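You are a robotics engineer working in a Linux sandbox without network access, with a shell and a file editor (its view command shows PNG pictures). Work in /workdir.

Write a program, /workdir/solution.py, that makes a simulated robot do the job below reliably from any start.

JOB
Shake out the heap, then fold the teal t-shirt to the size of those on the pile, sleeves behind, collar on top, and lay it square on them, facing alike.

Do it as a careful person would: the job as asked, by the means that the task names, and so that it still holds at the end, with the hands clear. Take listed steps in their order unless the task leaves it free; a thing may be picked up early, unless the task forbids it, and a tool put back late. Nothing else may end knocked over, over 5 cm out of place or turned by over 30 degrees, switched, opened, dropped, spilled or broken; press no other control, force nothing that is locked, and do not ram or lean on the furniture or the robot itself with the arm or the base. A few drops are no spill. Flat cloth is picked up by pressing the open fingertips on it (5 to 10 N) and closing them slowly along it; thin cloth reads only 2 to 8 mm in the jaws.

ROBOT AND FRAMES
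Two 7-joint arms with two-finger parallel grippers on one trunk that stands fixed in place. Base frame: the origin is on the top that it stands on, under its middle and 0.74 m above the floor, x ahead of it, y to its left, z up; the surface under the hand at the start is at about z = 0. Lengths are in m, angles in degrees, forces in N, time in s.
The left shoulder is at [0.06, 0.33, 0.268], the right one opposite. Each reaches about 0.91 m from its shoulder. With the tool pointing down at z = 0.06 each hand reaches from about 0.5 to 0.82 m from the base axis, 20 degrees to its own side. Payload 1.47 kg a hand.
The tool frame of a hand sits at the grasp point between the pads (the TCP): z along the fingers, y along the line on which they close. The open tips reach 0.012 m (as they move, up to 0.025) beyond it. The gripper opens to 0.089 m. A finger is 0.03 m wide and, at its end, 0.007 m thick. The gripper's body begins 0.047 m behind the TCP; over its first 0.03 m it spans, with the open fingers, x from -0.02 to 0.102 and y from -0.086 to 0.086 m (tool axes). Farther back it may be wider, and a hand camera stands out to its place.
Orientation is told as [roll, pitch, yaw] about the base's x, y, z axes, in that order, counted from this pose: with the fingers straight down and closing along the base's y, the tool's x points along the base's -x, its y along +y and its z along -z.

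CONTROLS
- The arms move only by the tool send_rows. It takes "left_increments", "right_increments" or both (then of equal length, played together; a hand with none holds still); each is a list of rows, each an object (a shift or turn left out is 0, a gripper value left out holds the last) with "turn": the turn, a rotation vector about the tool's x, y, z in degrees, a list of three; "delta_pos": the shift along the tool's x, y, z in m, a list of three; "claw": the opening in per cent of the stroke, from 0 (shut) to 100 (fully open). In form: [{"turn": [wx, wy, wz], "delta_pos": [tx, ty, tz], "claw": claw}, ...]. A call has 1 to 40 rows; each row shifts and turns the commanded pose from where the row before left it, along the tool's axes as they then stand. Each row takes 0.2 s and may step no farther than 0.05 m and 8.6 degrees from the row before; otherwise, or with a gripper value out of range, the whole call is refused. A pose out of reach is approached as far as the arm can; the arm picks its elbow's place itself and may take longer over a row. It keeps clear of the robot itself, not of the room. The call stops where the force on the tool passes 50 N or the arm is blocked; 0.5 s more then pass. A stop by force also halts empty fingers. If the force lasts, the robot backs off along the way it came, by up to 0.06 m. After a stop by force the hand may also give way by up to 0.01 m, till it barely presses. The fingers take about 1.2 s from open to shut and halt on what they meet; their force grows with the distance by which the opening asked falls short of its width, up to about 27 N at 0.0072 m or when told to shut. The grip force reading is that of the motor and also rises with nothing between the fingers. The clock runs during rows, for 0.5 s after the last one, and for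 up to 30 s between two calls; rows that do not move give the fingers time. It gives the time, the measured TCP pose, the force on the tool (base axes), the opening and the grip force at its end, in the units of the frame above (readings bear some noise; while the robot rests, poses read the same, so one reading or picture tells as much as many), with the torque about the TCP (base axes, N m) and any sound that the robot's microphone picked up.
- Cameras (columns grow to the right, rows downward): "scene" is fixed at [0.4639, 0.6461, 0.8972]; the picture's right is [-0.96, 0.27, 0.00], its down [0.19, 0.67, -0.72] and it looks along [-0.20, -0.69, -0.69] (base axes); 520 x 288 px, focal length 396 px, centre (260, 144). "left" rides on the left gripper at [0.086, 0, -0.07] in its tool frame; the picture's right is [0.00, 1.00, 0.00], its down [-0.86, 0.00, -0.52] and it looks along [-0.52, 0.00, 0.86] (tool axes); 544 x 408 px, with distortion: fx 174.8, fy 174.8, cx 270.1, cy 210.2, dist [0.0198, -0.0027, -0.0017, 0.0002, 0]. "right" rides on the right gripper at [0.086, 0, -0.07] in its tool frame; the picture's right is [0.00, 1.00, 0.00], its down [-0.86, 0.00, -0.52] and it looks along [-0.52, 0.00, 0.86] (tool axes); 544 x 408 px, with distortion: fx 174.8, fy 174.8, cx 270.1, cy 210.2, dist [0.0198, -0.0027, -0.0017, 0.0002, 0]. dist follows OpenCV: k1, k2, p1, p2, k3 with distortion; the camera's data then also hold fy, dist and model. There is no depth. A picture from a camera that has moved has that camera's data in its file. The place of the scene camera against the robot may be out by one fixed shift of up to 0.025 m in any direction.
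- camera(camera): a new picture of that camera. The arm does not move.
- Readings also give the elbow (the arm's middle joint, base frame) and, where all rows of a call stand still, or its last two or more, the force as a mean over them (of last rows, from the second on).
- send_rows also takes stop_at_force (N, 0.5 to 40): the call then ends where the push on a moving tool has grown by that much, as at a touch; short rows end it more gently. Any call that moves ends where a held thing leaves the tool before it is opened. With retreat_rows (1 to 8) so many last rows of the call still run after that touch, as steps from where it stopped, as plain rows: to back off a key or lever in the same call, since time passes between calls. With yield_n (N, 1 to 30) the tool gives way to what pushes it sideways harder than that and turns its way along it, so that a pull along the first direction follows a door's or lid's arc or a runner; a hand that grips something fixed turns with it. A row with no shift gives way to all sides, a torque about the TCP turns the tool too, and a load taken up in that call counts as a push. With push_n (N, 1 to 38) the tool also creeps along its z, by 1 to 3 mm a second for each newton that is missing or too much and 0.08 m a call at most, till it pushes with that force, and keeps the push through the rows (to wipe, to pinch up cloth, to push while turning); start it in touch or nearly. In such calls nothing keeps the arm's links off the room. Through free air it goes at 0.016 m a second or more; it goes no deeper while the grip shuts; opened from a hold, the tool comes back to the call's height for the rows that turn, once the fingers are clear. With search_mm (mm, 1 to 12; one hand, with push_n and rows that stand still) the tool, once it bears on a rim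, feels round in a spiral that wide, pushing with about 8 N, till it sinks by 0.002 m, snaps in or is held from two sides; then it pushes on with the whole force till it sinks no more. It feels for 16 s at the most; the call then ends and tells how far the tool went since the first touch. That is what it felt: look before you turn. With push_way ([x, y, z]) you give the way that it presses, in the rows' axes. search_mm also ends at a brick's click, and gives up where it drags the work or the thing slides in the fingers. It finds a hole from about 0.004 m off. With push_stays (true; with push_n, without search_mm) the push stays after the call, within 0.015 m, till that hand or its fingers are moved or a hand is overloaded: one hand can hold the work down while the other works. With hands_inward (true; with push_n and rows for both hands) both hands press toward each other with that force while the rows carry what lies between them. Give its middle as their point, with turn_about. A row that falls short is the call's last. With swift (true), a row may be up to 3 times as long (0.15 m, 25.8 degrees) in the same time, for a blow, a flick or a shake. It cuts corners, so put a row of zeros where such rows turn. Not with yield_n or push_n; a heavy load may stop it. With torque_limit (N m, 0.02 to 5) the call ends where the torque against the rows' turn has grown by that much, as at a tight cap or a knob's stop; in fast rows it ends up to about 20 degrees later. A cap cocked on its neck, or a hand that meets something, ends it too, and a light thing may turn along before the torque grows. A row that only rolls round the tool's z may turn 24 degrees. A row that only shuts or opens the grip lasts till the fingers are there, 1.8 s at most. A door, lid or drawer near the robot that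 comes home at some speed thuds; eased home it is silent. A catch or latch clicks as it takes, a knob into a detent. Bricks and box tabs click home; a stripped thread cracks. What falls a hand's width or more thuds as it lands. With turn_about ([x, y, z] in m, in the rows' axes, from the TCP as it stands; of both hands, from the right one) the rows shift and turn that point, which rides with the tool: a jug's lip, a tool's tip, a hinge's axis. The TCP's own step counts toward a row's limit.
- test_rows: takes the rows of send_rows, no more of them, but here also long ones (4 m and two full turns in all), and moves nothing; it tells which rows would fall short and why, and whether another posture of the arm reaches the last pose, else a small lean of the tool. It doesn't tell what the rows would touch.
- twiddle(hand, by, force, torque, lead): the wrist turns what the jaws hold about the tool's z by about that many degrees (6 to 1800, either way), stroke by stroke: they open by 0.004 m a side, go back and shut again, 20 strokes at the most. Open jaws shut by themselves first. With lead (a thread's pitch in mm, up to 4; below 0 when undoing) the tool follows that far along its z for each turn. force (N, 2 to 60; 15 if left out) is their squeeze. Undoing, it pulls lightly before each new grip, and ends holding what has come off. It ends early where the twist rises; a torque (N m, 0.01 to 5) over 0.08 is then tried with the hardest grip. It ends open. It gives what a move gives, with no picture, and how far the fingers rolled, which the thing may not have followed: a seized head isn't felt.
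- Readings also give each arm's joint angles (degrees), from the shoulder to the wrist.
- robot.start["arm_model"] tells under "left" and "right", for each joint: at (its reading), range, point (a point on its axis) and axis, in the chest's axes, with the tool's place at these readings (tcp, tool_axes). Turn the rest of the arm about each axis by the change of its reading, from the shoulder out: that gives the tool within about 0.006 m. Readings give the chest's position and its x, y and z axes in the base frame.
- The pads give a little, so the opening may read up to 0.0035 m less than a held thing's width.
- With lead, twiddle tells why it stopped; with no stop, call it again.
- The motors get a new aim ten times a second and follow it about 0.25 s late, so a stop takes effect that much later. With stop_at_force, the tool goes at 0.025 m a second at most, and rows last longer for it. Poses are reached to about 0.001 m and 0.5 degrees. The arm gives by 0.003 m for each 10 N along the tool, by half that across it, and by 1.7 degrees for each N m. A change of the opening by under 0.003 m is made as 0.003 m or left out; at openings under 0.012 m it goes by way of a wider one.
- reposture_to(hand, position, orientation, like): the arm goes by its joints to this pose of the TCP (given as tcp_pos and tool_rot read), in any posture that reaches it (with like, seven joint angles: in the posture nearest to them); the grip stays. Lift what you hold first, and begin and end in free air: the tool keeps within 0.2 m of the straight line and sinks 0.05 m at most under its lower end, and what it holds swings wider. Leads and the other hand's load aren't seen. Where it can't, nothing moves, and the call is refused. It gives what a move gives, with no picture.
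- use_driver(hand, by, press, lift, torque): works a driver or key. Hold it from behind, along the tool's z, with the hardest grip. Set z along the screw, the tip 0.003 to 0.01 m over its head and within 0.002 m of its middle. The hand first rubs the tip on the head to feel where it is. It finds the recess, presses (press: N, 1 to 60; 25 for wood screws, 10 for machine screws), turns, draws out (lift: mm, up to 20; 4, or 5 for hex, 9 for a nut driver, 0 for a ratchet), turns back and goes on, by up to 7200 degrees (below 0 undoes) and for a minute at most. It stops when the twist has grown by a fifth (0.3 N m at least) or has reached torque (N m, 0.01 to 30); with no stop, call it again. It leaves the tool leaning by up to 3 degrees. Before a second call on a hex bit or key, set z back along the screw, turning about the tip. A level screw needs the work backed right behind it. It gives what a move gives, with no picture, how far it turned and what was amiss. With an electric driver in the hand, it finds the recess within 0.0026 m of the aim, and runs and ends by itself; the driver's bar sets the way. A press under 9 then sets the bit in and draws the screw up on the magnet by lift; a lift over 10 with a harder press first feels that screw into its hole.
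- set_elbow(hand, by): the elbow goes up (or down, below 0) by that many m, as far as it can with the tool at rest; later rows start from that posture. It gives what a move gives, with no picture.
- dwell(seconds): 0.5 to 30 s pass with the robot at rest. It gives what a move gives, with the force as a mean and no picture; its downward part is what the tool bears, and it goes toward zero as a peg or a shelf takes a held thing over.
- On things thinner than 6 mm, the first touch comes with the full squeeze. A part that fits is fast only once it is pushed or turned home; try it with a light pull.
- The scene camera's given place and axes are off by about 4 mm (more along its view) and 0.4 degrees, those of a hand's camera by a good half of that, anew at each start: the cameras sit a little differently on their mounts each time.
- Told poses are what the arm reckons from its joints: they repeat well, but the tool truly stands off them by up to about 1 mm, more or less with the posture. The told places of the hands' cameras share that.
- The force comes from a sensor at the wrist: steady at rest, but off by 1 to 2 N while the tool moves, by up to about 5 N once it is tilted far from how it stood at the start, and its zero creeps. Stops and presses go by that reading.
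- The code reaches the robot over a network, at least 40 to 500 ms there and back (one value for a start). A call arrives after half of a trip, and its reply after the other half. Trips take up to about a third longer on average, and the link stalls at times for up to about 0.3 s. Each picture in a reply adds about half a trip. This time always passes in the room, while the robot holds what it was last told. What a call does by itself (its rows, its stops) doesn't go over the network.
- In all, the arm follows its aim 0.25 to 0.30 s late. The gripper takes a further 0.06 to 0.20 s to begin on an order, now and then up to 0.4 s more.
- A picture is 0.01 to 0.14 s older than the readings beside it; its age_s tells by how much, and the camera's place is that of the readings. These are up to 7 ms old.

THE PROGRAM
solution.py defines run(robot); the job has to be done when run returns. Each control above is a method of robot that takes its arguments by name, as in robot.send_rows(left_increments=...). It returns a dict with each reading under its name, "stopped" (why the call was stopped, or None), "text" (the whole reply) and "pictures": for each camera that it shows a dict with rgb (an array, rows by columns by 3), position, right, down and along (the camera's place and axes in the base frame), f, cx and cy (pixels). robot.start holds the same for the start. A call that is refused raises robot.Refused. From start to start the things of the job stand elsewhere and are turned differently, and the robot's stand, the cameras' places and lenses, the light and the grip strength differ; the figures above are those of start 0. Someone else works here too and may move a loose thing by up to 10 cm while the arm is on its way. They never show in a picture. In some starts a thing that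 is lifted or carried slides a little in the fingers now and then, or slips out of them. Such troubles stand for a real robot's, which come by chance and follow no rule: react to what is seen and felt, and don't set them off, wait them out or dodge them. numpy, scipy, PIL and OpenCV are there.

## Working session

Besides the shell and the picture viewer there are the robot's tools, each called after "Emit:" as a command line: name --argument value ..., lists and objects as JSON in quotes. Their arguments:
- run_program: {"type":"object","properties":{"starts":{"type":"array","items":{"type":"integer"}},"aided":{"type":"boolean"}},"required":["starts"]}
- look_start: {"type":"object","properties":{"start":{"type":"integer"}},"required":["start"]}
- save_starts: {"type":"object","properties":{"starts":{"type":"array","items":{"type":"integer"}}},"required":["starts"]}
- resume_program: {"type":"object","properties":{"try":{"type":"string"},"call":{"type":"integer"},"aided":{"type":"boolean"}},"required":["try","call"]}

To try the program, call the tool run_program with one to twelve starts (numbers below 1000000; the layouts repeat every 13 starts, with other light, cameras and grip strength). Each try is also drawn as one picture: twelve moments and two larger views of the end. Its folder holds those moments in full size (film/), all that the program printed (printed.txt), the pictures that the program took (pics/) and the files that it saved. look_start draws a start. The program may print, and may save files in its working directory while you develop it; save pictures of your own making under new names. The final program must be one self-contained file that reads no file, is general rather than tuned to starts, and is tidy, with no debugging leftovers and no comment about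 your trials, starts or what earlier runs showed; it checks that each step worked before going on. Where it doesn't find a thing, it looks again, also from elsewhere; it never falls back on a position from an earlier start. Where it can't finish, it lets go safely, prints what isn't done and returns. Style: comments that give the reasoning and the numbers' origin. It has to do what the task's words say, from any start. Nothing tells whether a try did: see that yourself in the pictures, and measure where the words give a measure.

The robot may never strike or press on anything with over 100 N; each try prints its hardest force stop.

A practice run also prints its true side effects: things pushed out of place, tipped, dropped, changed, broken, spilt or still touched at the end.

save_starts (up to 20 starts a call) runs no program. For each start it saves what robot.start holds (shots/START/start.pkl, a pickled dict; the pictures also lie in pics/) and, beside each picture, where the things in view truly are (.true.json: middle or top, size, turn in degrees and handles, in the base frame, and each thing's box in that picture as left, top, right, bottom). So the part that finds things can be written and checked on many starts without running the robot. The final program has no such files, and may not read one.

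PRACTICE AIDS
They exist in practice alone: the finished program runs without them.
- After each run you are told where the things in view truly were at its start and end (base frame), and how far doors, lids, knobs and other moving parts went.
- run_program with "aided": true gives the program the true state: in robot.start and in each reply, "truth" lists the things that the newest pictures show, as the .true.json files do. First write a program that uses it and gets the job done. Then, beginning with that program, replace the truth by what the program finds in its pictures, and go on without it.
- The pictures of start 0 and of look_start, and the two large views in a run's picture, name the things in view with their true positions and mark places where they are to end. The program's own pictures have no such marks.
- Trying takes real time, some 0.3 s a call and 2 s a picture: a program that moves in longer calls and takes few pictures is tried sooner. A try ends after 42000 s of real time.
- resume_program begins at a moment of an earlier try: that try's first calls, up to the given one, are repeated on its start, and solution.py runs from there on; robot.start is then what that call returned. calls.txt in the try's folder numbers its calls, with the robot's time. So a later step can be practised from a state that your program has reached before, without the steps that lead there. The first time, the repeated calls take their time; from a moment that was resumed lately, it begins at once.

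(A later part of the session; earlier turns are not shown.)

```bash
cd /workdir/dev && cat src/i_job.py
```

```text
# ---------------------------------------------------------------- the job

class Job(Worker):
    """Shakes the shirt out, lays it flat, folds its sides under, and halves it on the way to the pile.

    Each stage first looks whether the stage before has worked, then does its part, and returns
    the next stage."""

    def __init__(self, robot):
        super().__init__(robot)
        self.turnings = 0        # since the shirt was last shaken out
        self.setbacks = 0
        self.to_hem = None       # the way from the collar to the hem, once the sides are folded
        self.allowance = V["extra"]

    # ---- shaking out

    def hang(self, cloth, tips):
        """The left hand lifts the shirt by one of tips, shakes it, and trails it along the table."""
        middle = self.middle_run()

        def option(tip, beyond):
            grasp, out = cloth.tip_near(tip, self.inset())
            pinch = Pinch(grasp, across(out), READY, twists=ANY_TWIST, surface=0.006)
            # The shirt is 0.5 m long from corner to corner.
            top = self.spot(0.17, middle + beyond, 0.5)

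            def to(point, choices=HIGH_LEANS, weight=0.2):
                return through([point], 0, (-90, 0, 90), choices, weight)

            return pinch, {"left": [
                pinch.approach(),
                through([above(0.7 * grasp + 0.3 * self.room.place(0.17, middle), 0.22)], 0, (-50, 0, 50), HIGH_LEANS, 0.3),
                to(self.spot(0.17, middle, 0.42)), to(top), Step([[top - [0, 0, 0.11], top] * 3]),
                to(self.spot(0.16, middle - 0.05, 0.27)), to(self.spot(0.15, middle - 0.29, 0.03), LOW_LEANS, 0.5)]}

        pinch, plan = self.first_with_room((option(tip, beyond) for tip in tips for beyond in (0.2, 0.14)),
                                           "lifting the shirt")
        self.take(plan, {"left": pinch})
        self.carry(plan.legs[1:4], speed=0.35)
        self.shake(plan.legs[4])
        note("hung")
        self.carry(plan.legs[5:], speed=0.3)
        note("trailed")

    def shake_out(self, cloth):
        """Hangs the shirt from one end after another, and spreads it between the last two.

        What trails farthest behind the hand is a sleeve or a corner of the hem. Spread between a
        sleeve and the opposite corner, the shirt shows its collar and one whole side."""
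        self.turnings = 0
        # Tips at the wall are those that were held last time, and one that gave trouble is passed over.
        tips = sorted(cloth.sharpest(), key=lambda tip: self.room.depth(tip) < 0.14)[self.setbacks % 3:]
        for _ in range(4):
            if not self.body.holding:
                self.hang(cloth, tips)
            cloth = self.find_shirt((0.03, 0.3))
            if cloth is None:
                break
            end = cloth.farthest(-self.room.left)
            # From a true end it trails 0.37 m or more.
            length = np.linalg.norm(end - self.body.aim["left"][:2])
            note("length", length=length)
            if length > 0.36:
                grasp, out = cloth.tip_near(end, self.inset())
                try:
                    self.spread({"right": Pinch(grasp, across(out), twists=ANY_TWIST, surface=0.005)}, 0.47, TurnOver(0.3))
                    return self.flatten
                except Missed:
                    self.misses += 1
                    self.release(["right"])
            else:
                tips = sorted(cloth.sharpest(), key=lambda tip: self.room.run(tip) < self.room.run(end) - 0.06)
                self.release()
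        raise Failure("the shirt stays tangled")

    def spread(self, pinches, widest, lay, turns=None):
        """Both hands lift the shirt, pull it taut (widest apart at most), shake it and lay it down.

        turns gives a hand a turn of its own on the way."""
        body, room = self.body, self.room
        held = {h: pinches[h].point if h in pinches else body.aim[h][:2] for h in HANDS}
        width = min(widest, np.linalg.norm(held["left"] - held["right"]))
        turns = {h: wrap(heading(room.left) - heading(held["left"] - held["right"]) + (turns or {}).get(h, 0))
                 for h in HANDS}
        twists, high = (-35, 0, 35), lay.hanging + 0.035

        def place(hand, width, middle, depth, z):
            return self.spot(depth, middle + SIDES[hand] * width / 2, z)

        def laying(hand, width, middle, depth):
            at = partial(place, hand, width, middle)
            *ways, last = ([at(*point) for point in stretch] for stretch in lay.way(hand, depth))
            return ([Step([[at(depth, high)]]), Step([[at(depth - 0.06, high - 0.01), at(depth, high)] * 2]),
                     Step([[at(depth, lay.hanging + 0.012)]])]
                    + [through(way, turns[hand], twists, HIGH_LEANS, 0.7) for way in ways]
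                    + [through(last, turns[hand], (-20, 0, 20), LOW_LEANS, 4, lay.pitch * room.ahead)])

        def lifting(hand, middle, depth):
            top = place(hand, width, middle, depth, high)
            return [pinches[hand].approach() if hand in pinches else STAY,
                    through([above(0.6 * held[hand] + 0.4 * top[:2], 0.2)], 0.4 * turns[hand], twists, HIGH_LEANS, 0.3),
                    through([top], turns[hand], twists, HIGH_LEANS, 0.5),
                    *laying(hand, max(width, widest - 0.04), middle, depth)]

        site, plan = self.first_with_room(((s, {h: lifting(h, *s) for h in HANDS}) for s in self.sites(lay.start)),
                                          "spreading the shirt", 0.004)
        self.take(plan, pinches)
        self.carry(plan.legs[1:3], speed=0.3)
        for apart in np.arange(widest, width + 0.005, -0.03):
            plan = body.search({h: [Step([[place(h, apart, *site, high)]])] for h in HANDS})
            if plan.margin >= body.LEAST_MARGIN:
                body.move(plan.legs, speed=0.025, stop_at_force=2.5)
                break
        # Cloth that is laid down stretched would spring back into folds.
        width = np.linalg.norm((body.aim["left"] - body.aim["right"])[:2]) - 0.015
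        note("stretched", width=width, site=np.round(site, 3), start=lay.start)
        _, plan = self.first_with_room(((w, {h: laying(h, w, *site) for h in HANDS}) for w in (width, width - 0.03)),
                                       "laying the shirt down", body.LEAST_MARGIN)
        body.go(plan.legs[:1])
        self.shake(plan.legs[1])
        self.carry(plan.legs[2:3], speed=0.03)      # slowly, while the swinging dies down
        note("still", photos=len(pinches) == 2)
        self.carry(plan.legs[3:], speed=lay.speed)
        note("spread", lay=type(lay).__name__)
        self.release()

    def sites(self, start):
        """Runs and depths at which both hands might hold the shirt up, the best for start first."""
        room, middle = self.room, self.middle_run()
        shifts = [0, -0.035] + ([0.035] if middle + 0.3 < room.run(room.pile.corners()).min() else [])
        # The hanging shirt has to stay in front of the post or an arm that stands between the hands.
        columns = [np.zeros(2)] + [arm.base for arm in self.body.arms.values()]
        start = min([start] + [room.depth(c) - 0.085 for c in columns if abs(room.run(c) - middle) < 0.2])
        return [(middle + shift, start - less) for less in (0, 0.025, 0.05, 0.09) for shift in shifts]

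    # ---- laying it flat

    def flatten(self):
        """Takes the shirt, however it lies, one step nearer to lying flat, face up."""
        cloth = self.find_shirt()
        if cloth is None or self.room.run(cloth.centre) > self.middle_run() + 0.17:
            return self.fetch(cloth)
        match = cloth.match()
        frame, side, parts = match.frame, match.side, match.parts
        note("match", cloth=cloth, match=match)
        face_up = cloth.print is not None and np.linalg.norm(frame.local(cloth.print) - [0, OUTLINE.PRINT]) < 0.05
        # The outline meets a tangle's rim by up to 0.46; a true match shows its collar, and its
        # sleeve or else its side.
        known = (match.score > 0.48 and parts["collar"] + parts["sleeve"] > 1.05
                 or cloth.area > 0.088 and parts["collar"] > 0.7 and parts["side"] > 0.55)
        self.turnings += 1
        if cloth.area < 0.062 or self.turnings > 7 or not (match.score > 0.42 if face_up else known and cloth.print is None):
            return self.shake_out(cloth)
        corner = cloth.corner(side * frame.side, frame.down)
        off = np.abs(frame.local(corner.tip) - [side * OUTLINE.HALF_WIDTH, OUTLINE.LENGTH + 0.005])
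        square = abs(corner.out @ corner.down) < 0.22 and np.linalg.norm(cloth.nearest(corner.tip) - corner.tip) < 0.012
        # With one sleeve on top, the flat shirt covers 0.12 square metres.
        smooth = cloth.area > (0.11 if self.turnings < 4 else 0.1) and parts["shoulder"] > 0.55
        if face_up and square and smooth and np.all(off < [0.045, 0.027]):
            return self.fold_sides(cloth, match, corner)
        return self.turn_over(cloth, match)

    def turn_over(self, cloth, match):
        """Hung from one shoulder and the hem's corner below it, the shirt has no part that could
        droop, so it is laid down flat, turned over, with the held sleeve on top."""
        frame = match.frame
        tip = cloth.nearest(frame.at(match.side * (OUTLINE.HALF_WIDTH + 0.03), OUTLINE.LENGTH + 0.04))
        # Where the hem lies folded over on top, the fingers catch that flap, which runs mirrored.
        crease = cloth.flap_on_top(match)
        down = frame.down if crease is None else mirrored(frame.down, crease)
        note("flap", top=crease is not None)
        hem = Pinch(cloth.tip_near(tip, self.inset() - 0.003)[0], across(down), twists=(0, -20, 20, -40, 40), surface=0.005)
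        # The shoulder is taken so far out that the sleeve does not come to cover the print.
        x, at_hem = 0.125, self.hand_toward(frame.down)
        self.spread({at_hem: hem, OTHER[at_hem]: self.shoulder_pinch(cloth, match, x)},
                    0.37, TurnOver(OUTLINE.HALF_SPAN + x), {at_hem: heading(frame.down) - heading(down)})
        return self.flatten

    def hand_toward(self, way):
        return "left" if way @ self.room.left > 0 else "right"

    def shoulder_pinch(self, cloth, match, x):
        frame = match.frame
        edge = cloth.edge(frame.at(match.side * x, OUTLINE.top_edge(x)), -frame.down, 0.025)
        return Pinch(cloth.nearest(edge + (self.inset() + 0.003) * frame.down, 0.016), frame.side, twists=(0, -15, 15))

    # ---- folding

    def strip_width(self):
        """The width to fold to: less than the pile's, as the creases ease when the shirt is carried."""
        return self.room.pile.width - V["narrower"]

    def fold_sides(self, cloth, match, corner):
        """Lifts the flat shirt by both ends of the near crease, and lays it down on both its sides."""
        at_hem = self.hand_toward(match.frame.down)
        # The creases run together a little toward the hem, which must not show at the end, and
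        # each takes up 0.006 m of cloth in its bend.
        widths = {OTHER[at_hem]: self.strip_width(), at_hem: self.strip_width() - 2 * V["taper"]}
        x = {h: width / 2 + 0.006 for h, width in widths.items()}
        hem = cloth.edge(corner.tip - (OUTLINE.HALF_WIDTH - x[at_hem]) * corner.out, corner.down, 0.03)
        self.spread({at_hem: Pinch(hem - self.inset() * corner.down, corner.out, twists=(0, -15, 15)),
                     OTHER[at_hem]: self.shoulder_pinch(cloth, match, x[OTHER[at_hem]])}, 0.38,
                    DoubleBack(OUTLINE.HALF_SPAN + max(x.values()), {h: w + self.allowance for h, w in widths.items()}))
        self.to_hem = self.room.left * -SIDES[at_hem]
        return self.stack

    def unfold(self, cloth):
        """Lifts a badly folded strip by the ends of its near edge, so that it falls open again."""
        room = self.room
        tips = {h: cloth.farthest(unit(-room.ahead - side * room.left)) for h, side in SIDES.items()}
        self.spread({h: Pinch(cloth.nearest(tip, self.inset()), room.ahead, twists=(0, -15, 15), surface=0.005)
                     for h, tip in tips.items()}, 0.38, TurnOver(OUTLINE.HALF_SPAN + self.strip_width() / 2))
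        self.turnings = 0
        return self.flatten

    def stack(self):
        """Lifts the strip by its middle, which folds the hem behind, and lays it on the pile."""
        cloth = self.find_shirt((0.07, 0.33), 0.03, 0.009)
        if cloth is None or cloth.print is None:
            return self.flatten
        strip = Strip(cloth, self.to_hem)
        note("measure", width=strip.width, length=strip.length, uneven=strip.uneven, collar=strip.collar)
        if strip.length < 0.38 or strip.width > 0.25:
            return self.flatten
        faults = [abs(strip.width - self.strip_width()), strip.uneven, OUTLINE.LENGTH + 0.005 - strip.length,
                  0.025 if strip.collar is None else abs(strip.collar[0])]
        if max(faults) > (0.018 if self.body.clock() < V["patience"] / 2 else 0.03):
            return self.unfold(cloth)
        pile, opening = self.find_pile(), V["opening"]
        # The upper half has to cover the hem.
        fold = max(pile.length - 0.002, strip.length / 2 + 0.005)
        hanging = fold - opening / 2
        # Let go, the cloth that was in the jaws reaches 0.028 m beyond their tips.
        end = pile.frame.at(0, (pile.length + hanging - 0.028) / 2)
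        self.last = hanging, end
        self.to_pile(Pinch(strip.frame.at(0, fold), strip.frame.down, opening, surface=0.006, easy_tilt=7), hanging, 0, end, pile.frame.down)
        return self.inspect

    # ---- onto the pile, and off it again

    def round_base(self, hand, start, end):
        """Three places on the way from start to end that keep hanging cloth off the arm's own base."""
        base = self.body.arms[hand].base
        away = np.linspace(start, end, 5)[1:-1] - base
        return base + away * np.maximum(1, 0.25 / np.linalg.norm(away, axis=1))[:, None]

    def to_pile(self, pinch, hanging, peel, end, onward):
        """Carries the shirt, hanging so far below the fingers, and lays it down onward to end."""
        top, out = self.room.pile.top, pinch.out
        turn = wrap(heading(onward) - heading(out))
        start, over = pinch.point - peel * hanging * out, end - hanging * onward
        high, floor = top + hanging + 0.035, pinch.surface - 0.006

        def to(points, z, share, weight=0.5, liked=0):
            way = direction(heading(out) + share * turn)
            choices = pitches(way, range(-60, 61, 15), (-22, -10, 0, 10, 22))
            step = through([above(p, z) for p in points], share * turn, (0,), choices, weight, liked * way)
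            # The stiff fold juts out 0.02 m beyond the fingers before it hangs down.
            step.choices[..., :2] -= 0.02 * np.sin(np.radians(step.choices[..., 4:]))
            # A lean to the side would hang the shirt askew.
            return Step(step.choices, step.costs + (choices @ across(way) / 15) ** 2)

        def steps(hand):
            via = self.round_base(hand, start, over) if not peel else np.linspace(start, over, 3)
            return {hand: [pinch.approach(), to([pinch.point - 0.6 * peel * hanging * out], floor + hanging / 2, 0),
                           to([start], floor + hanging + 0.035, 0), to(via[:2], high, 0.5), to([via[2], over], high, 1),
                           to([over], high - 0.025, 1),
                           to([(over + end) / 2 + V["bow"] * onward], top + hanging / 2 + 0.02 + V["bow"], 1, 1, -V["pitch"] / 2),
                           to([end], top + 0.03, 1, 3, -V["pitch"])]}

        near = [h for h in HANDS if np.linalg.norm(end - self.body.arms[h].base) < 0.8]
        hand, plan = self.first_with_room(((h, steps(h)) for h in near), "carrying the folded shirt", 1)
        note("leans", hand=hand, leans=[np.round([l[hand][-1, 4:] @ w, l[hand][-1, 4:] @ across(w)]).astype(int).tolist() for l, w in zip(plan.legs, [out] * 3 + [unit(out + onward)] + [onward] * 4)])
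        self.take(plan, {hand: pinch})
        self.carry(plan.legs[1:3], speed=0.14)
        self.carry(plan.legs[3:5], speed=0.2)
        self.carry(plan.legs[5:6], speed=0.025)      # slowly, while the swinging dies down
        note("over pile", photos=True)
        self.carry(plan.legs[6:], speed=0.1)
        note("on pile", photos=True)
        self.release()

    def inspect(self):
        """Looks whether the shirt lies neatly on the pile."""
        pile = self.room.pile
        shots = self.look_down_on(pile.corners(), 1.5)
        note("end", view=TopView(self.room, shots, 0.065))
        packet = Packet(self.room, shots)
        note("packet", thickness=packet.thickness, shift=packet.shift.round(3), collar=packet.collar, overhang=packet.overhang.ravel().round(3))
        if V["relay"] > 0:
            V["relay"] -= 1
            hanging, end = self.last
            pinch = Pinch(end + 0.03 * pile.frame.down, pile.frame.down, 0.05, one_sided=True, surface=pile.top + 0.012)
            self.to_pile(pinch, hanging, 1, end, pile.frame.down)
            return self.inspect
        if packet.collar is not None and abs(packet.collar[0]) < 0.025 and packet.overhang.max() < 0.025 and packet.thickness > 0.008:
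            return None
        if self.body.clock() > V["patience"]:
            return None
        return self.fetch(None)

    def fetch(self, cloth):
        """Brings the shirt back between the arms: from where cloth lies, or else from the pile."""
        room, pile = self.room, self.room.pile
        goal = room.place(0.2, self.middle_run() - 0.05)
        places = [pile.middle + 0.03 * self.misses * direction(130 * self.misses)] if cloth is None else [
            cloth.nearest(cloth.centre, 0.03), cloth.nearest(goal, 0.03)]

        def option(hand, place):
            pinch = Pinch(place, room.left, READY, twists=ANY_TWIST, surface=0.008 + pile.top * (pile.outside(place) == 0))
            way = [[above(place, 0.28)], [above(p, 0.3) for p in self.round_base(hand, place, goal)]]
            return (hand, pinch), {hand: [pinch.approach()] + [through(w, 0, (-60, 0, 60), HIGH_LEANS, 0.3) for w in way]
                                   + [through([above(goal, 0.08)], 0, (-90, 0, 90), LOW_LEANS, 0.3)]}

        (hand, pinch), plan = self.first_with_room((option(h, p) for p in places for h in HANDS[::-1]), "fetching the shirt")
        self.take(plan, {hand: pinch})
        self.carry(plan.legs[1:])
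        note("fetched", photos=True)
        self.release()
        return self.flatten

    def run(self):
        self.body.grip({h: READY for h in HANDS})
        self.find_pile()
        stage = self.flatten
        while stage and self.setbacks < 12 and self.body.clock() < 1500:
            try:
                stage = stage()
            except Missed as failure:
                note("MISSED", why=failure)
                self.misses += 1
                self.setbacks += 1
                self.let_go()
            except Failure as failure:
                note("FAILED", why=failure)
                self.setbacks += 1
                self.turnings += 2
                self.let_go()
                stage = self.flatten
```

```bash
cd /workdir/dev && cat src/h_worker.py
```

```text
# ---------------------------------------------------------------- looking, taking and letting go

SIDES = {"left": -1, "right": 1}           # which way each hand lies along the table
ANY_TWIST = (0, -30, 30, -60, 60, 90)
V = dict(opening=0.04, taper=0.013, narrower=0.016, extra=0.012, pitch=30, bow=0.0, relay=0, patience=900)


def note(*args, **more):
    pass


class Worker:
    """What all steps of the job are made of."""

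    def __init__(self, robot):
        self.room = find_room([robot.start["pictures"][h] for h in HANDS])
        self.body = Body(robot, self.room)
        self.eyes = Eyes(self.body)
        self.misses = 0

    def spot(self, depth, run, z):
        return above(self.room.place(depth, run), z)

    def area(self, depths, runs):
        return np.array([self.room.place(d, r) for d in np.linspace(*depths, 5) for r in np.linspace(*runs, 7)])

    def middle_run(self):
        """Where the shirt is worked on: between the arms, as far as the pile allows."""
        between = np.mean([self.room.run(arm.base) for arm in self.body.arms.values()])
        return np.clip(min(between, self.room.run(self.room.pile.corners()).min() - 0.25), 0.33, 0.47)

    def look(self, areas, roam=0.09):
        """Pictures of an area for each hand, from at most roam beside its middle."""
        steps = {h: [self.eyes.viewpoints(h, points, roam)] for h, points in areas.items()}
        self.body.begin(self.body.plan(steps, "a look"))
        return [self.eyes.shot(h) for h in areas]

    def halves(self, attempt):
        """The table's halves, to be looked at from another place at each attempt."""
        depths = [(0.1, 0.55), (0.02, 0.35), (0.25, 0.6)][attempt]
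        return {"left": self.area(depths, (0.1, 0.55)), "right": self.area(depths, (0.62, 1.08))}

    def find_shirt(self, depths=(0.02, 0.45), roam=0.09, height=0.004):
        """The shirt as it lies beside the pile, or None. Where it is not seen whole, the free hands
        look from elsewhere."""
        middle = self.middle_run()
        areas = {h: self.area(depths, (middle - side * 0.09, middle + side * 0.28)) for h, side in SIDES.items()}
        for attempt in range(3):
            shots = self.look({h: a for h, a in areas.items() if h not in self.body.holding}, roam)
            view = TopView(self.room, shots, height)
            parts = [mask for mask, wood in view.cloth_parts(self.room.pile.outside(view.xy) < 0.012) if wood < 0.2]
            areas, roam = self.halves(attempt), 0.09
            if parts:
                cloth = Cloth(view, parts[0])
                around = ndimage.binary_dilation(cloth.mask, iterations=3) & ~cloth.mask
                note("view", view=view, cloth=cloth, seen=view.seen[around].mean())
                if view.seen[around].mean() > (0.6 if self.body.holding else 0.97) or attempt == 2:
                    return cloth
                some = cloth.points[::len(cloth.points) // 30]
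                areas = {h: some + 0.08 * (1 + attempt) * side * -self.room.left for h, side in SIDES.items()}
        return None

    def find_pile(self):
        """Measures the pile from above, searching the table for it where need be."""
        corners = self.room.pile.corners() if self.room.pile else None
        for attempt in range(3):
            if corners is None:
                view = TopView(self.room, self.look(self.halves(attempt)), 0.04)
                on_wood = [mask for mask, wood in view.cloth_parts() if wood > 0.2]
                if not on_wood:
                    continue
                corners = cv2.boxPoints(cv2.minAreaRect(view.xy[on_wood[0]].astype(np.float32)))
            try:
                self.room.pile = Pile(self.room, self.look_down_on(corners, 1.3))
                note("pile", pile=self.room.pile)
                return self.room.pile
            except Failure as failure:
                note("no pile", why=failure)
                corners = None
        raise Failure("the pile was not found")

    def look_down_on(self, corners, scale):
        """Pictures of a rectangle enlarged by scale: from straight above, and from a little aside."""
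        body, middle = self.body, corners.mean(0)
        rim = np.vstack(np.linspace(corners, np.roll(corners, 1, 0), 4)) - middle
        points = middle + np.vstack([rim * size for size in np.linspace(1.1, scale, 3)])
        hands = sorted(HANDS, key=lambda h: np.linalg.norm(middle - body.arms[h].base))
        hand, plan = self.first_with_room(((h, {h: [self.eyes.viewpoints(h, points, roam)]})
                                           for roam in (0.025, 0.05) for h in hands), "a look at the pile")
        body.begin(plan)
        shots = [self.eyes.shot(hand)]
        plan = body.plan({hand: [self.eyes.sidestep(hand, middle + np.vstack([0.3 * rim, 0.7 * rim]))]}, "a second look")
        body.begin(plan)
        body.go(plan.legs, rest=1)
        return shots + [self.eyes.shot(hand)]

    def inset(self):
        """How far within an edge to pinch: half the opening and a little, more after a miss."""
        return 0.021 + 0.004 * (self.misses % 3)

    def take(self, plan, pinches):
        """Goes to the pinches with which plan begins, presses with 8 N and closes the fingers slowly."""
        body = self.body
        body.begin(plan)
        body.go(plan.legs[:1], {h: p.opening for h, p in pinches.items()})
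        # Four rows pass till the fingers bear on the cloth. Rows that stand still would each wait
        # for the fingers, so the hand rubs to and fro by a millimetre.
        shut = np.concatenate([np.zeros(3), np.linspace(0, 1, 7), np.ones(2)])
        rub = 0.0006 * (-1) ** np.arange(len(shut))
        paths = {}
        for hand, pinch in pinches.items():
            closing = pose_axes(body.aim[hand])[:2, 1]
            inward = -closing * np.sign(closing @ pinch.out)
            paths[hand] = np.tile(body.aim[hand], (len(shut), 1))
            paths[hand][:, :2] += np.outer(shut * pinch.reach, inward) + np.outer(rub, across(inward))
            body.taken_at[hand] = body.aim[hand]
        body.holding |= set(pinches)
        body.send(paths, {h: p.opening * (1 - shut) for h, p in pinches.items()}, push_n=8)
        if any(body.gap(h) > 0.012 for h in pinches):
            body.grip({h: 0 for h in pinches})
        self.check_hold(Missed)
        self.misses = 0

    def check_hold(self, failure=Failure):
        # Empty jaws read 0, and a single sheet pinched double 1.6 mm.
        for hand in self.body.holding:
            if self.body.gap(hand) < 0.0006:
                raise failure(f"the {hand} hand holds no cloth")

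    def carry(self, legs, **options):
        self.body.go(legs, **options)
        self.check_hold()

    def shake(self, leg):
        """Plays each of a leg's waypoints as one swift row."""
        stopped = self.body.send({h: np.vstack([way, way[-1]]) for h, way in leg.items()}, swift=True)
        if stopped:
            raise Failure(stopped)
        self.check_hold()

    def release(self, hands=HANDS):
        """Opens the hands that hold, and draws them back out of the cloth and up."""
        body, steps = self.body, {}
        for hand in sorted(body.holding & set(hands)):
            back = body.aim[hand][:3] - 0.03 * pose_axes(body.aim[hand])[:, 2]
            ends = np.array([above(shift, z) for shift in leans(0.03, 0.06) for z in (CLEAR, CLEAR + 0.06)])
            steps[hand] = [Step([[back, above(back[:2] + end[:2], max(back[2], end[2]))] for end in ends],
                                20 * (np.linalg.norm(ends[:, :2], axis=1) - ends[:, 2]))]
        if steps:
            # Fingers that opened wide at once would shove the cloth.
            body.grip({h: min(READY, body.gap(h) + 0.018) for h in steps})
            body.holding -= set(steps)
            body.move(body.search(steps).legs)
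            body.grip({h: READY for h in steps})

    def let_go(self):
        """Lowers whatever is held onto the free part of the table, and opens the hands."""
        body = self.body
        self.release([h for h in HANDS if body.gap(h) < 0.0006])
        raised = [h for h in HANDS if h in body.holding and body.aim[h][2] > 0.12]
        for depth in (0.18, 0.28) if raised else ():
            plan = body.search({h: [through([self.spot(depth, np.clip(self.room.run(body.aim[h]), 0.2, 0.58), 0.08)],
                                            0, range(-120, 121, 60), LOW_LEANS, 0.1)] for h in raised})
            if plan.margin >= body.LEAST_MARGIN:
                with suppress(Failure):
                    body.begin(plan)
                    body.go(plan.legs)
                    break
        self.release()

    def first_with_room(self, options, what, enough=0.008):
        """The first of options (pairs of a label and steps) that leaves enough room, or else the
        cheapest; gives its label and plan."""
        found = []
        for label, steps in options:
            plan = self.body.search(steps)
            note("plan", what=what, margin=plan.margin, cost=plan.cost)
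            if plan.margin >= enough:
                return label, plan
            if plan.margin >= self.body.LEAST_MARGIN:
                found.append((label, plan))
        if not found:
            raise Failure(f"the arms have no room for {what}")
        return min(found, key=lambda f: f[1].cost)
```

```bash
cd /workdir/dev && cat src/e_steps.py src/g_pile.py dbg.py
```

```text
# ---------------------------------------------------------------- steps that routes are made of

def leans(*sizes):
    return np.array([(0, 0)] + [size * direction(d) for size in sizes for d in range(0, 360, 45)])


HIGH_LEANS = leans(25, 45, 65, 85)     # under the shelf a raised hand has to lie nearly level
LOW_LEANS = leans(15, 30, 45, 60)


def pitches(way, sizes, sideways=(0,)):
    """Leans toward way (below 0: away from it), which turn held cloth about its own edge."""
    return np.array([size * way + side * across(way) for size in sizes for side in sideways])


def through(points, turn=0.0, twists=(0,), choices=HIGH_LEANS, weight=1.0, liked=(0, 0)):
    """A step through points that ends turned by turn and any of twists, with any lean in choices."""
    ends = np.array([[turn + twist, *lean] for twist in twists for lean in choices])
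    ways = np.zeros((len(ends), len(points), 6))
    ways[..., :3], ways[..., 3:] = points, ends[:, None]
    costs = np.abs(ends[:, 0] - turn) + np.linalg.norm(ends[:, 1:] - liked, axis=1)
    return Step(ways, weight * costs / 60)


class Pinch:
    """A place to pinch cloth. The fingers stand open along the line out, around middle.

    They meet at point. With one_sided, that is where the inner finger stands, and the outer one
    sweeps the cloth's edge up to it, so that the rest of the cloth is not drawn along."""

    HOVER = 0.007

    def __init__(self, middle, out, opening=0.034, one_sided=False, twists=(0,), surface=0.003, easy_tilt=18):
        self.middle, self.out, self.opening = np.asarray(middle, float), unit(out), opening
        self.reach = opening / 2 if one_sided else 0.0
        self.point = self.middle - self.reach * self.out
        self.twists, self.surface, self.easy_tilt = twists, surface, easy_tilt

    def approach(self):
        """A step to just over the cloth.

        The hand may tilt about the closing line only, so that both fingers touch alike; their
        lower corners, 0.012 m from the middle, then come first."""
        ways, costs = [], []
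        for twist in self.twists:
            for yaw in heading(self.out) + twist + np.array([-90, 90]):
                for tilt in (0, -12, 12, -24, 24, -36, 36):
                    z = self.surface + self.HOVER + 0.012 * abs(np.sin(np.radians(tilt)))
                    ways.append(pose(self.middle, z, yaw, tilt * direction(yaw)))
                    costs.append((tilt / self.easy_tilt) ** 2 + abs(twist) / 20)
        return Step(ways, costs)


class TurnOver:
    """Lays a shirt that hangs from both hands down toward the wall, which turns it over.

    hanging is its length below the hands, start the depth at which they should begin, pitch how
    far the fingers should point toward the wall at the end. way gives the stretches of a hand's
    way, as depths and heights."""

    END, pitch, speed = 0.06, 0, 0.18

    def __init__(self, hanging):
        self.hanging, self.start = hanging, self.END + hanging

    def way(self, hand, start):
        # The hands set off faster than they sink, so that the lowest tip trails and is not
        # tucked under. Cloth for which there is no room stays slack at the wall.
        return [[(start - 0.07, self.hanging - 0.05), (max(start - self.hanging + 0.1, self.END + 0.02), 0.11)],
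                [(self.END, 0.012)]]


class DoubleBack:
    """Lays down the lower side of a shirt that hangs from its other crease, doubles back, and lays
    the rest on top. The side that hangs from the hands comes to lie beneath as well.

    What still hangs where the hands turn back becomes the top; heights gives that for each hand."""

    FAR, pitch, speed = 0.11, 35, 0.12      # FAR is the depth of the second crease

    def __init__(self, hanging, heights):
        self.hanging, self.heights = hanging, heights
        self.start = self.FAR + hanging - max(heights.values())

    def way(self, hand, start):
        height = self.heights[hand]
        far = self.FAR + (max(self.heights.values()) - height) / 2
        near = far + height + 0.005
        return [[(start - 0.065, self.hanging - 0.05)], [(far, height)], [(near - 0.065, 0.045)], [(near, 0.015)]]


# ---------------------------------------------------------------- the pile

def rectangle(points):
    """Middle, direction of the longer side, width and length of the least rectangle round points."""
    middle, (a, b), angle = cv2.minAreaRect(points.astype(np.float32))
    return np.array(middle), direction(angle + 90 * (b > a)), min(a, b) + CELL, max(a, b) + CELL


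def print_place(room, shots, near):
    """Where the print is that two pictures show within 0.13 m of near, and how high."""
    spots = []
    for shot in shots:
        view = TopView(room, [shot], 0.06)
        within = ndimage.binary_fill_holes(view.teal > 0.33) & (np.linalg.norm(view.xy - near, axis=2) < 0.13)
        spot = within & ndimage.binary_erosion(view.warm > 0.55)
        if spot.sum() * CELL ** 2 < 3e-4:
            raise Failure("the print of the top shirt on the pile was not seen")
        spots.append(above(view.xy[spot].mean(0), 0.06))
    return crossing([picture["position"] for picture, _ in shots], spots)


class Pile:
    """The folded shirts on their board. The frame starts in the middle of the collar's end."""

    def __init__(self, room, shots):
        """From two pictures, the first taken from straight above, where no side of it shows."""
        view, mask = self.patch(room, shots[0], 0.04)
        self.print = print_place(room, shots, view.xy[mask].mean(0))
        self.top = self.print[2]
        # The top shirt is widest about half its thickness below its top.
        view, mask = self.patch(room, shots[0], self.top - 0.012)
        self.middle, along, self.width, self.length = rectangle(view.xy[mask])
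        whole = view.seen[ndimage.binary_dilation(mask, iterations=2) & ~mask].mean() > 0.93
        if not (whole and 0.015 < self.top < 0.15 and mask.sum() * CELL ** 2 > 0.85 * self.width * self.length):
            note("bad pile", view=view, whole=whole, top=self.top, w=self.width, l=self.length, a=mask.sum() * CELL ** 2)
            raise Failure("the pile was not seen whole")
        # The print lies on the chest, beyond the middle as seen from the collar.
        down = along * np.sign((self.print[:2] - self.middle) @ along)
        self.frame = Frame(self.middle - down * self.length / 2, down)

    @staticmethod
    def patch(room, shot, height):
        view = TopView(room, [shot], height)
        on_wood = [mask for mask, wood in view.cloth_parts() if wood > 0.2]
        if not on_wood:
            raise Failure("the pile was not found")
        return view, on_wood[0]

    def outside(self, points):
        """How far points lie outside it, seen from above."""
        beyond = np.abs(self.frame.local(points[..., :2]) - [0, self.length / 2]) - [self.width / 2, self.length / 2]
        return np.linalg.norm(np.maximum(beyond, 0), axis=-1)

    def distance(self, points):
        return np.hypot(self.outside(points), np.maximum(points[..., 2] - self.top, 0))

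    def corners(self):
        return self.frame.at(np.array([-1, 1, 1, -1]) * self.width / 2, np.array([0, 0, 1, 1]) * self.length)


class Packet:
    """The folded shirt as it lies on the pile, from two pictures as for the pile itself.

    It has the pile's colour, so only its print, its collar and the cloth that reaches over the
    pile's edges can be told apart. That is enough, as its size was measured before."""

    def __init__(self, room, shots):
        pile = room.pile
        kite = print_place(room, shots, pile.middle)
        self.thickness = kite[2] - pile.top
        self.shift = pile.frame.local(kite[:2]) - [0, OUTLINE.PRINT]
        view = self.view = TopView(room, shots[:1], pile.top + 0.018)
        self.collar = collar_place(view, pile.frame)
        teal = ndimage.binary_opening(view.teal > 0.4, iterations=2) & (pile.outside(view.xy) < 0.1)
        local = pile.frame.local(view.xy[teal]) - [0, pile.length / 2]
        # Beyond the edges at -x and at the collar, then at +x and at the fold.
        self.overhang = np.array([-local.min(0), local.max(0)]) - [pile.width / 2, pile.length / 2]


# ======== development logging (not part of the final program)
import time as _time, pickle as _pickle
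from PIL import Image as _Image
_T0=_time.time()
_LOG=[None]; _R=[None]
def print(*a):
    if _LOG[0] is None: _LOG[0]=open('log.txt','w')
    _LOG[0].write(' '.join(str(x) for x in a)+'\n'); _LOG[0].flush()
class Logged:
    def __init__(s,robot):
        s.r=robot; s.start=robot.start; s.Refused=robot.Refused; s.n=0; s.truth=robot.start.get('truth'); s.clock=0; _R[0]=s; s.job=None
    def __getattr__(s,name):
        f=getattr(s.r,name)
        def call(**kw):
            if _time.time()-_T0>V.get('limit',1e9)+(900 if s.job and getattr(s.job,'to_hem',None) is not None else 0): raise SystemExit('time limit')
            try: r=f(**kw)
            except s.Refused as e: print('REFUSED',name,str(e)[:150]); raise
            s.n+=1
            if r.get('truth'): s.truth=r['truth']
            if name=='camera': return r
            s.clock=r.get('clock')
            line=f"[{s.n}] t={r.get('clock')} real={_time.time()-_T0:.0f}"+(' repost' if name=='reposture_to' else '')
            for h in HANDS:
                if h+'_increments' in kw or kw.get('hand')==h:
                    line+=f" | {h[0].upper()} {_tab(r[h+'_tcp_pos'])} F{r[h+'_wrist_force']} g{r[h+'_finger_gap']*1000:.1f}"
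            if r.get('stopped'): line+=' STOP '+r['stopped'][:110]
            for k in r:
                if 'joints allow' not in k and 'hardest' not in k and not k.startswith(('left_','right_','chest','stopped')) and k not in('text','pictures','clock','truth','arm_model'): line+=' ## %s: %s'%(k[:50],str(r[k])[:70])
            print(line)
            with open('state.txt','a') as fh: fh.write(repr({'n':s.n,'kw':kw,**{k:v for k,v in r.items() if k not in('text','pictures')}})+'\n')
            return r
        return call
    def shirt(s):
        for t in s.truth or []:
            if t['name']=='teal t-shirt': return t
def _tab(p):
    j=_R[0].job
    return '(%.3f %.3f %.3f)'%((j.room.depth(p),j.room.run(p),p[2]) if j else tuple(p))
_NV=[0]
def _fmt(v):
    if isinstance(v,(float,np.floating)): return '%.3f'%v
    if isinstance(v,Pile): return 'mid %s w%.3f l%.3f top%.3f yaw%.1f'%(v.middle.round(3),v.width,v.length,v.top,heading(-v.frame.down)-90)
    if isinstance(v,Frame): return _tab([*v.origin,0])+' %.1f'%wrap(heading(v.down)-_R[0].job.room.angle)
    if isinstance(v,Match): return _fmt(v.frame)+' side%d s%.2f '%(v.side,v.score)+' '.join('%.2f'%x for x in v.parts.values())
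    if isinstance(v,Cloth): return 'A%.3f print%d'%(v.area,v.print is not None)
    if isinstance(v,dict) and ('collar',1) in v: return ' '.join('%s %.2f %.2f'%(k[:4],v[k,-1],v[k,1]) for k in('collar','shoulder','sleeve','side','hem'))
    return str(v)
def note(tag,view=None,photos=False,**more):
    robot=_R[0]; t=robot.shirt()
    line='    '+tag+' '+' '.join(f'{k}={_fmt(v)}' for k,v in more.items())
    if tag=='plan': line+=' cpu %.0f'%_time.process_time()
    if t and (not more or view): line+=' | h '+' '.join(_tab(c) for c in t['own_corners'])+' n '+_tab(t['neck'])+f" open {t['lies_open']} top {t['top_z']}"
    if view is not None or (photos and V.get('photos')):
        _NV[0]+=1; name=f"v{_NV[0]:02d}_{tag.replace(' ','_')}"; line+=' -> '+name
    print(line)
    if view is not None:
        im=view.rgb.copy(); pt=lambda m:tuple(int(round(x)) for x in view.cell(np.asarray(m)[:2])[::-1])
        if t:
            for k,c in enumerate(t['own_corners']+[t['neck']]): cv2.putText(im,'hhssn'[k],np.add(pt(c),(-3,3)),0,0.35,(255,255,0),1)
        _Image.fromarray(im).save(name+'.png')
        _pickle.dump({'shots':view.shots,'corner':view.room.corner,'angle':view.room.angle,'truth':t,'all':robot.truth},open(name+'.pkl','wb'))
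    elif photos and V.get('photos'):
        ims=[robot.camera(camera=c)['pictures'][c]['rgb'] for c in ('left','right','scene')]
        _Image.fromarray(np.hstack([np.pad(i,[(0,408-min(408,i.shape[0])),(0,0),(0,0)])[:408] for i in ims])).save(name+'.jpg',quality=92)
```

```bash
cd /workdir/dev && cat src/f_shirt.py; cat sm.py; cat all.sh
```

```text
# ---------------------------------------------------------------- the shirt's shape

class Outline:
    """The outline of the flat shirt, as measured in top views: x across from its middle, y down
    from the collar's tips. Each stretch is named after the part that it bounds."""

    HALF = [("collar", 0, 0.012), ("collar", 0.033, 0.009), ("collar", 0.052, 0.0),
            ("shoulder", 0.066, 0.013), ("sleeve", 0.136, 0.042), ("sleeve", 0.195, 0.072),
            ("sleeve", 0.247, 0.106), ("sleeve", 0.203, 0.188), ("side", 0.163, 0.180),
            ("side", 0.154, 0.26), ("hem", 0.150, 0.42), (None, 0, 0.42)]
    LENGTH, HALF_WIDTH = 0.42, 0.152
    HALF_SPAN = 0.235    # from the middle to a cuff, less the cloth that a pinch takes up
    PRINT = 0.135        # y of the print on the chest

    def __init__(self):
        points, normals, names = [], [], []
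        for (name, *a), (_, *b) in zip(self.HALF, self.HALF[1:]):
            step = np.subtract(b, a)
            count = max(1, round(np.linalg.norm(step) / 0.008))
            points += [a + step * (k + 0.5) / count for k in range(count)]
            normals += [-across(unit(step))] * count
            names += [name] * count
        self.points = np.vstack([points, np.multiply(points, [-1, 1])])
        self.normals = np.vstack([normals, np.multiply(normals, [-1, 1])])
        self.names = np.array(names * 2)

    def top_edge(self, x):
        """y of the shoulder line at x."""
        return np.interp(abs(x), *np.array([p[1:] for p in self.HALF[:7]]).T)


OUTLINE = Outline()


class Frame:
    """Axes on the table for a flat thing: y runs along down, x a quarter turn to its right.

    So on a shirt that lies face down, x points to its wearer's left."""

    def __init__(self, origin, down):
        self.origin, self.down = np.asarray(origin, float), unit(down)
        self.side = -across(self.down)

    def at(self, x, y):
        return self.origin + np.multiply.outer(x, self.side) + np.multiply.outer(y, self.down)

    def local(self, points):
        return (points - self.origin) @ np.array([self.side, self.down]).T


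# The shirt's frame; the sign of x on the side that was matched; how well the outline meets the
# rim in all (0 to 1), and for each part of that side.
Match = namedtuple("Match", "frame side score parts")
# A corner's place, and the directions in which its two edges lead up to it.
Corner = namedtuple("Corner", "tip out down")


class Cloth:
    """The shirt's silhouette in a top view."""

    def __init__(self, view, mask):
        self.view, self.mask = view, mask
        self.points = view.xy[mask]
        self.area = mask.sum() * CELL ** 2
        self.centre = self.points.mean(0)
        coloured = view.xy[mask & (view.warm > 0.5)]
        self.print = coloured.mean(0) if len(coloured) * CELL ** 2 > 4e-5 else None
        inside, outside = ndimage.distance_transform_edt(mask), ndimage.distance_transform_edt(~mask)
        self.distance = ndimage.gaussian_filter((outside - inside + mask - 0.5) * CELL, 1.0)
        by_depth, by_run = np.gradient(ndimage.gaussian_filter(self.distance, 1.5), CELL)
        self.outward = -by_depth[..., None] * view.room.ahead - by_run[..., None] * view.room.left
        self.rim = mask & (inside < 1.2)

    def tip_near(self, point, inset):
        """Where to pinch the tip at a point of the rim, and the way that it points. The place
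        lies inset within the rim, if the tip is wide enough, so that both fingers stand on cloth."""
        away = np.linalg.norm(self.points - point, axis=1)
        fit = np.minimum(-self.distance[self.mask], inset) - 0.2 * away - (away > away.min() + 2 * inset)
        return self.points[np.argmax(fit)], unit(point - self.points[away < away.min() + 0.07].mean(0))

    def nearest(self, point, inset=0.0):
        """The nearest place that lies at least inset within the rim."""
        lacking = np.maximum(0, inset + self.distance[self.mask])
        return self.points[np.argmin(np.linalg.norm(self.points - point, axis=1) + 10 * lacking)]

    def farthest(self, way):
        reach = self.points @ way
        return self.points[reach > reach.max() - 0.004].mean(0)

    def edge(self, point, out, within=0.05):
        """Where the cloth ends on the line through point along out, over a finger's width."""
        along, beside = ((self.points - point) @ np.array([out, across(out)]).T).T
        near = (np.abs(along) < within)
        ends = [along[near & (np.abs(beside - b) < 0.004)].max(initial=-within) for b in (-0.01, 0, 0.01)]
        return point + out * np.median(ends)

    def corner(self, out, down):
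        """The corner that points between out and down, from straight lines through its two edges."""
        tip = self.farthest(unit(out + down))
        (a, b), (c, d) = ([self.edge(tip - back * way, other) for back in (0.045, 0.11)]
                          for way, other in ((out, down), (down, out)))
        return Corner(crossing([a, c], [b, d]), unit(a - b), unit(c - d))

    def sharpest(self, count=6):
        """Points of the rim with the least cloth around them: most often sleeves and corners."""
        around = ndimage.gaussian_filter(self.mask.astype(np.float32), 0.022 / CELL)[self.rim]
        found = []
        for point in self.view.xy[self.rim][np.argsort(around)]:
            if len(found) < count and all(np.linalg.norm(point - other) > 0.05 for other in found):
                found.append(point)
        return found

    def agreement(self, placings, slack):
        """How well each point of the outline meets the rim (0 to 1), for placings (n by 3: the
        collar's place and the heading toward the hem)."""
        down = direction(placings[:, 2]).T
        axes = np.stack([-across(down.T).T, down], 1)
        points = placings[:, None, :2] + OUTLINE.points @ axes
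        facing = (self.view.at(self.outward, points) * (OUTLINE.normals @ axes)).sum(-1)
        return np.exp(-(self.view.at(self.distance, points) / slack) ** 2) * np.clip((facing - 0.6) / 0.3, 0, 1)

    def match(self):
        """The side of the shirt that lies flattest."""
        return max((self.match_side(side) for side in (-1, 1)), key=lambda match: match.score)

    def match_side(self, side):
        """Lays the outline on the silhouette so that most of one side meets the rim. Collar,
        shoulder and sleeve count most, as folds may mimic the straight parts."""
        own = OUTLINE.points[:, 0] * side > 0
        weights = {"collar": (2, 2), "shoulder": (1, 2), "sleeve": (0.3, 1.5), "side": (0, 0.7), "hem": (0.3, 0.7)}
        weight = np.array([weights[name][int(mine)] for name, mine in zip(OUTLINE.names, own)])
        rim, outward = self.view.xy[self.rim][::3], self.outward[self.rim][::3]
        facing = np.degrees(np.arctan2(outward[:, 1], outward[:, 0]))
        # The middles of collar and cuff are tried at each point of the rim.
        placings = []
        for mark in ([0, 0.012], [side * 0.225, 0.147]):
            k = np.argmin(np.linalg.norm(OUTLINE.points - mark, axis=1))
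            for turn in range(-20, 21, 5):
                down = facing + turn + 90 - heading(OUTLINE.normals[k])
                offset = OUTLINE.points[k, 0] * direction(down - 90) + OUTLINE.points[k, 1] * direction(down)
                placings.append(np.column_stack([rim - offset.T, down]))
        placings = np.vstack(placings)
        steps = np.stack(np.meshgrid(*[[-1, 0, 1]] * 3), -1).reshape(-1, 3) * [1, 1, 250]
        for keep, step, slack in ((60, 0.006, 0.014), (30, 0.004, 0.011), (10, 0.002, 0.009), (4, 0.001, 0.009)):
            best = placings[np.argsort(self.agreement(placings, slack) @ weight)[-keep:]]
            placings = (best[:, None] + step * steps).reshape(-1, 3)
        best = placings[np.argmax(self.agreement(placings, 0.009) @ weight)]
        meets = self.agreement(best[None], 0.012)[0]
        return Match(Frame(best[:2], direction(best[2])), side, meets @ weight / weight.sum(),
                     {name: meets[(OUTLINE.names == name) & own].mean() for name in weights})

    def flap_on_top(self, match):
        """The direction of the crease, where the shirt is folded from the matched corner of its
        hem to the other sleeve and the hem's part lies on top; else None."""
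        frame, side = match.frame, match.side
        if match.parts["side"] < 0.2 or self.view.at(self.mask, frame.at(-side * 0.06, 0.37)):
            return None
        tip, armpit = self.farthest(unit(frame.down + 0.7 * side * frame.side)), frame.at(-side * 0.158, 0.15)
        beyond = side * across(unit(tip - armpit))
        first, second = (self.edge(armpit + share * (tip - armpit), beyond, 0.08) for share in (0.2, 0.75))
        crease = unit(second - first)
        # The flap's side seam then casts a thin shadow, which is sought within 0.04 m of its place.
        shifts, along = np.arange(-0.04, 0.041, 0.002), np.linspace(0, 1, 30)
        x = -side * (OUTLINE.HALF_WIDTH + shifts[:, None, None] * (1 - along) + shifts[:, None] * along)
        light = np.log(self.view.rgb[..., 1] + 5.0)
        before, on, after = (self.view.at(light, first + mirrored(frame.at(x + off, 0.23 + 0.14 * along) - first, crease))
                             for off in (-0.005, 0, 0.005))
        # It darkens the cloth by 5 to 12 per cent; smooth cloth varies by under 2.
        return crease if np.percentile((before + after) / 2 - on, 30, axis=-1).max() > 0.035 else None


def collar_place(view, frame):
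    """The neck's place in frame, if the collar's front seam shows near its origin; else None.

    The seam is an arc of 0.056 m about the neck, a tenth darker than the cloth beside it."""
    light = np.log(view.rgb[..., 1] + np.float32(5))
    places = np.mgrid[-0.046:0.047:CELL, -0.024:0.049:CELL].reshape(2, -1).T
    arc = direction(np.linspace(25, 155, 25)).T

    def along(radius):
        rows, columns = view.cell(frame.at(*(places[:, None] + radius * arc).T)).astype(np.float32).T
        return cv2.remap(light, columns, rows, cv2.INTER_LINEAR)

    dark = np.max([np.clip((along(r - 0.005) + along(r + 0.005)) / 2 - along(r), -0.08, 0.08).mean(1)
                   for r in (0.051, 0.056, 0.061)], 0)
    note("collar", dark=dark.max())
    return places[dark.argmax()] if dark.max() > 0.035 else None


class Strip:
    """The shirt with both its sides folded under; down tells roughly where its hem lies."""

    def __init__(self, cloth, down):
        self.frame = Frame(cloth.centre, down)
        for _ in range(2):
            x, y = self.frame.local(cloth.points).T
            self.length = np.ptp(y) + CELL
            # The rounded ends are left out.
            rows = y.min() + self.length * np.linspace(0.12, 0.92, 30)
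            edges = np.array([np.percentile(x[np.abs(y - row) < 0.005], (0, 100)) for row in rows])
            slope, offset = np.polyfit(rows, edges.mean(1), 1)
            self.frame = Frame(self.frame.at(offset + slope * y.min(), y.min()), self.frame.down + slope * self.frame.side)
        reach = (edges - (offset + slope * rows)[:, None]) * [-1, 1] + CELL / 2
        # The upper half will be the top, and the lower one may be narrower.
        self.width = 2 * np.median(reach[:15].mean(1))
        self.uneven = max(reach.max() - self.width / 2, self.width / 2 - reach[:15].min())
        self.collar = collar_place(TopView(cloth.view.room, cloth.view.shots, 0.018), self.frame)
"""sm.py NNN : one-line story of each run"""
import sys,glob,re
for f in sorted(glob.glob('/workdir/runs/%s*/log.txt'%sys.argv[1]),key=lambda f:int(f.split('start')[1].split('/')[0])):
    o=[]; L=open(f).read().split('\n'); real=0;t=0
    for l in L:
        s=l.strip()
        if s.startswith('['):
            real=re.search(r'real=(\d+)',s).group(1); t=re.search(r't=(\d+)',s).group(1)
            if 'STOP' in s and 'force on' not in s: o.append('STOP(%s)'%s.split('STOP')[1][:45])
            if '##' in s and 'hardest' not in s.split('##')[1]: o.append('##'+s.split('##')[1][:30])
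        elif s.startswith('length'): o.append('L'+s.split('=')[1][1:4])
        elif s.startswith('match'): m=re.search(r'A0(\.\d+) print(\d).* s0(\.\d+)',s); o.append('M%s/%s%s'%(m[1],m[3],'p'*int(m[2])))
        elif s.startswith('stretched'): o.append('S'+s.split('=')[1][1:4])
        elif s.startswith(('folded','on pile')): o.append(s.split('|')[0].replace('folded ','').split('->')[0].strip().upper())
        elif s.startswith('flap top=True'): o.append('flap')
        elif 'lay=DoubleBack' in s: o.append('TRICK')
        elif s.startswith('measure'): o.append('[%s]'%'x'.join(re.findall(r'=0(\.\d+)',s)))
        elif s.startswith(('MISSED','FAILED','END','CRASH','REFUSED','no pile')): o.append(s.replace('why=the ','')[:60])
    print(f.split('/')[-2][9:],'t',t,'real',real,':',' '.join(o))
#!/bin/bash
cd /workdir/dev; export OMP_NUM_THREADS=1 OPENBLAS_NUM_THREADS=1
python3 fake2.py 0 1 2 3 4 5 6 > /tmp/a.txt 2>&1 & python3 fake2.py 7 8 9 10 11 12 > /tmp/b.txt 2>&1; wait; cat /tmp/a.txt /tmp/b.txt | cut -c1-${W:-260}
```

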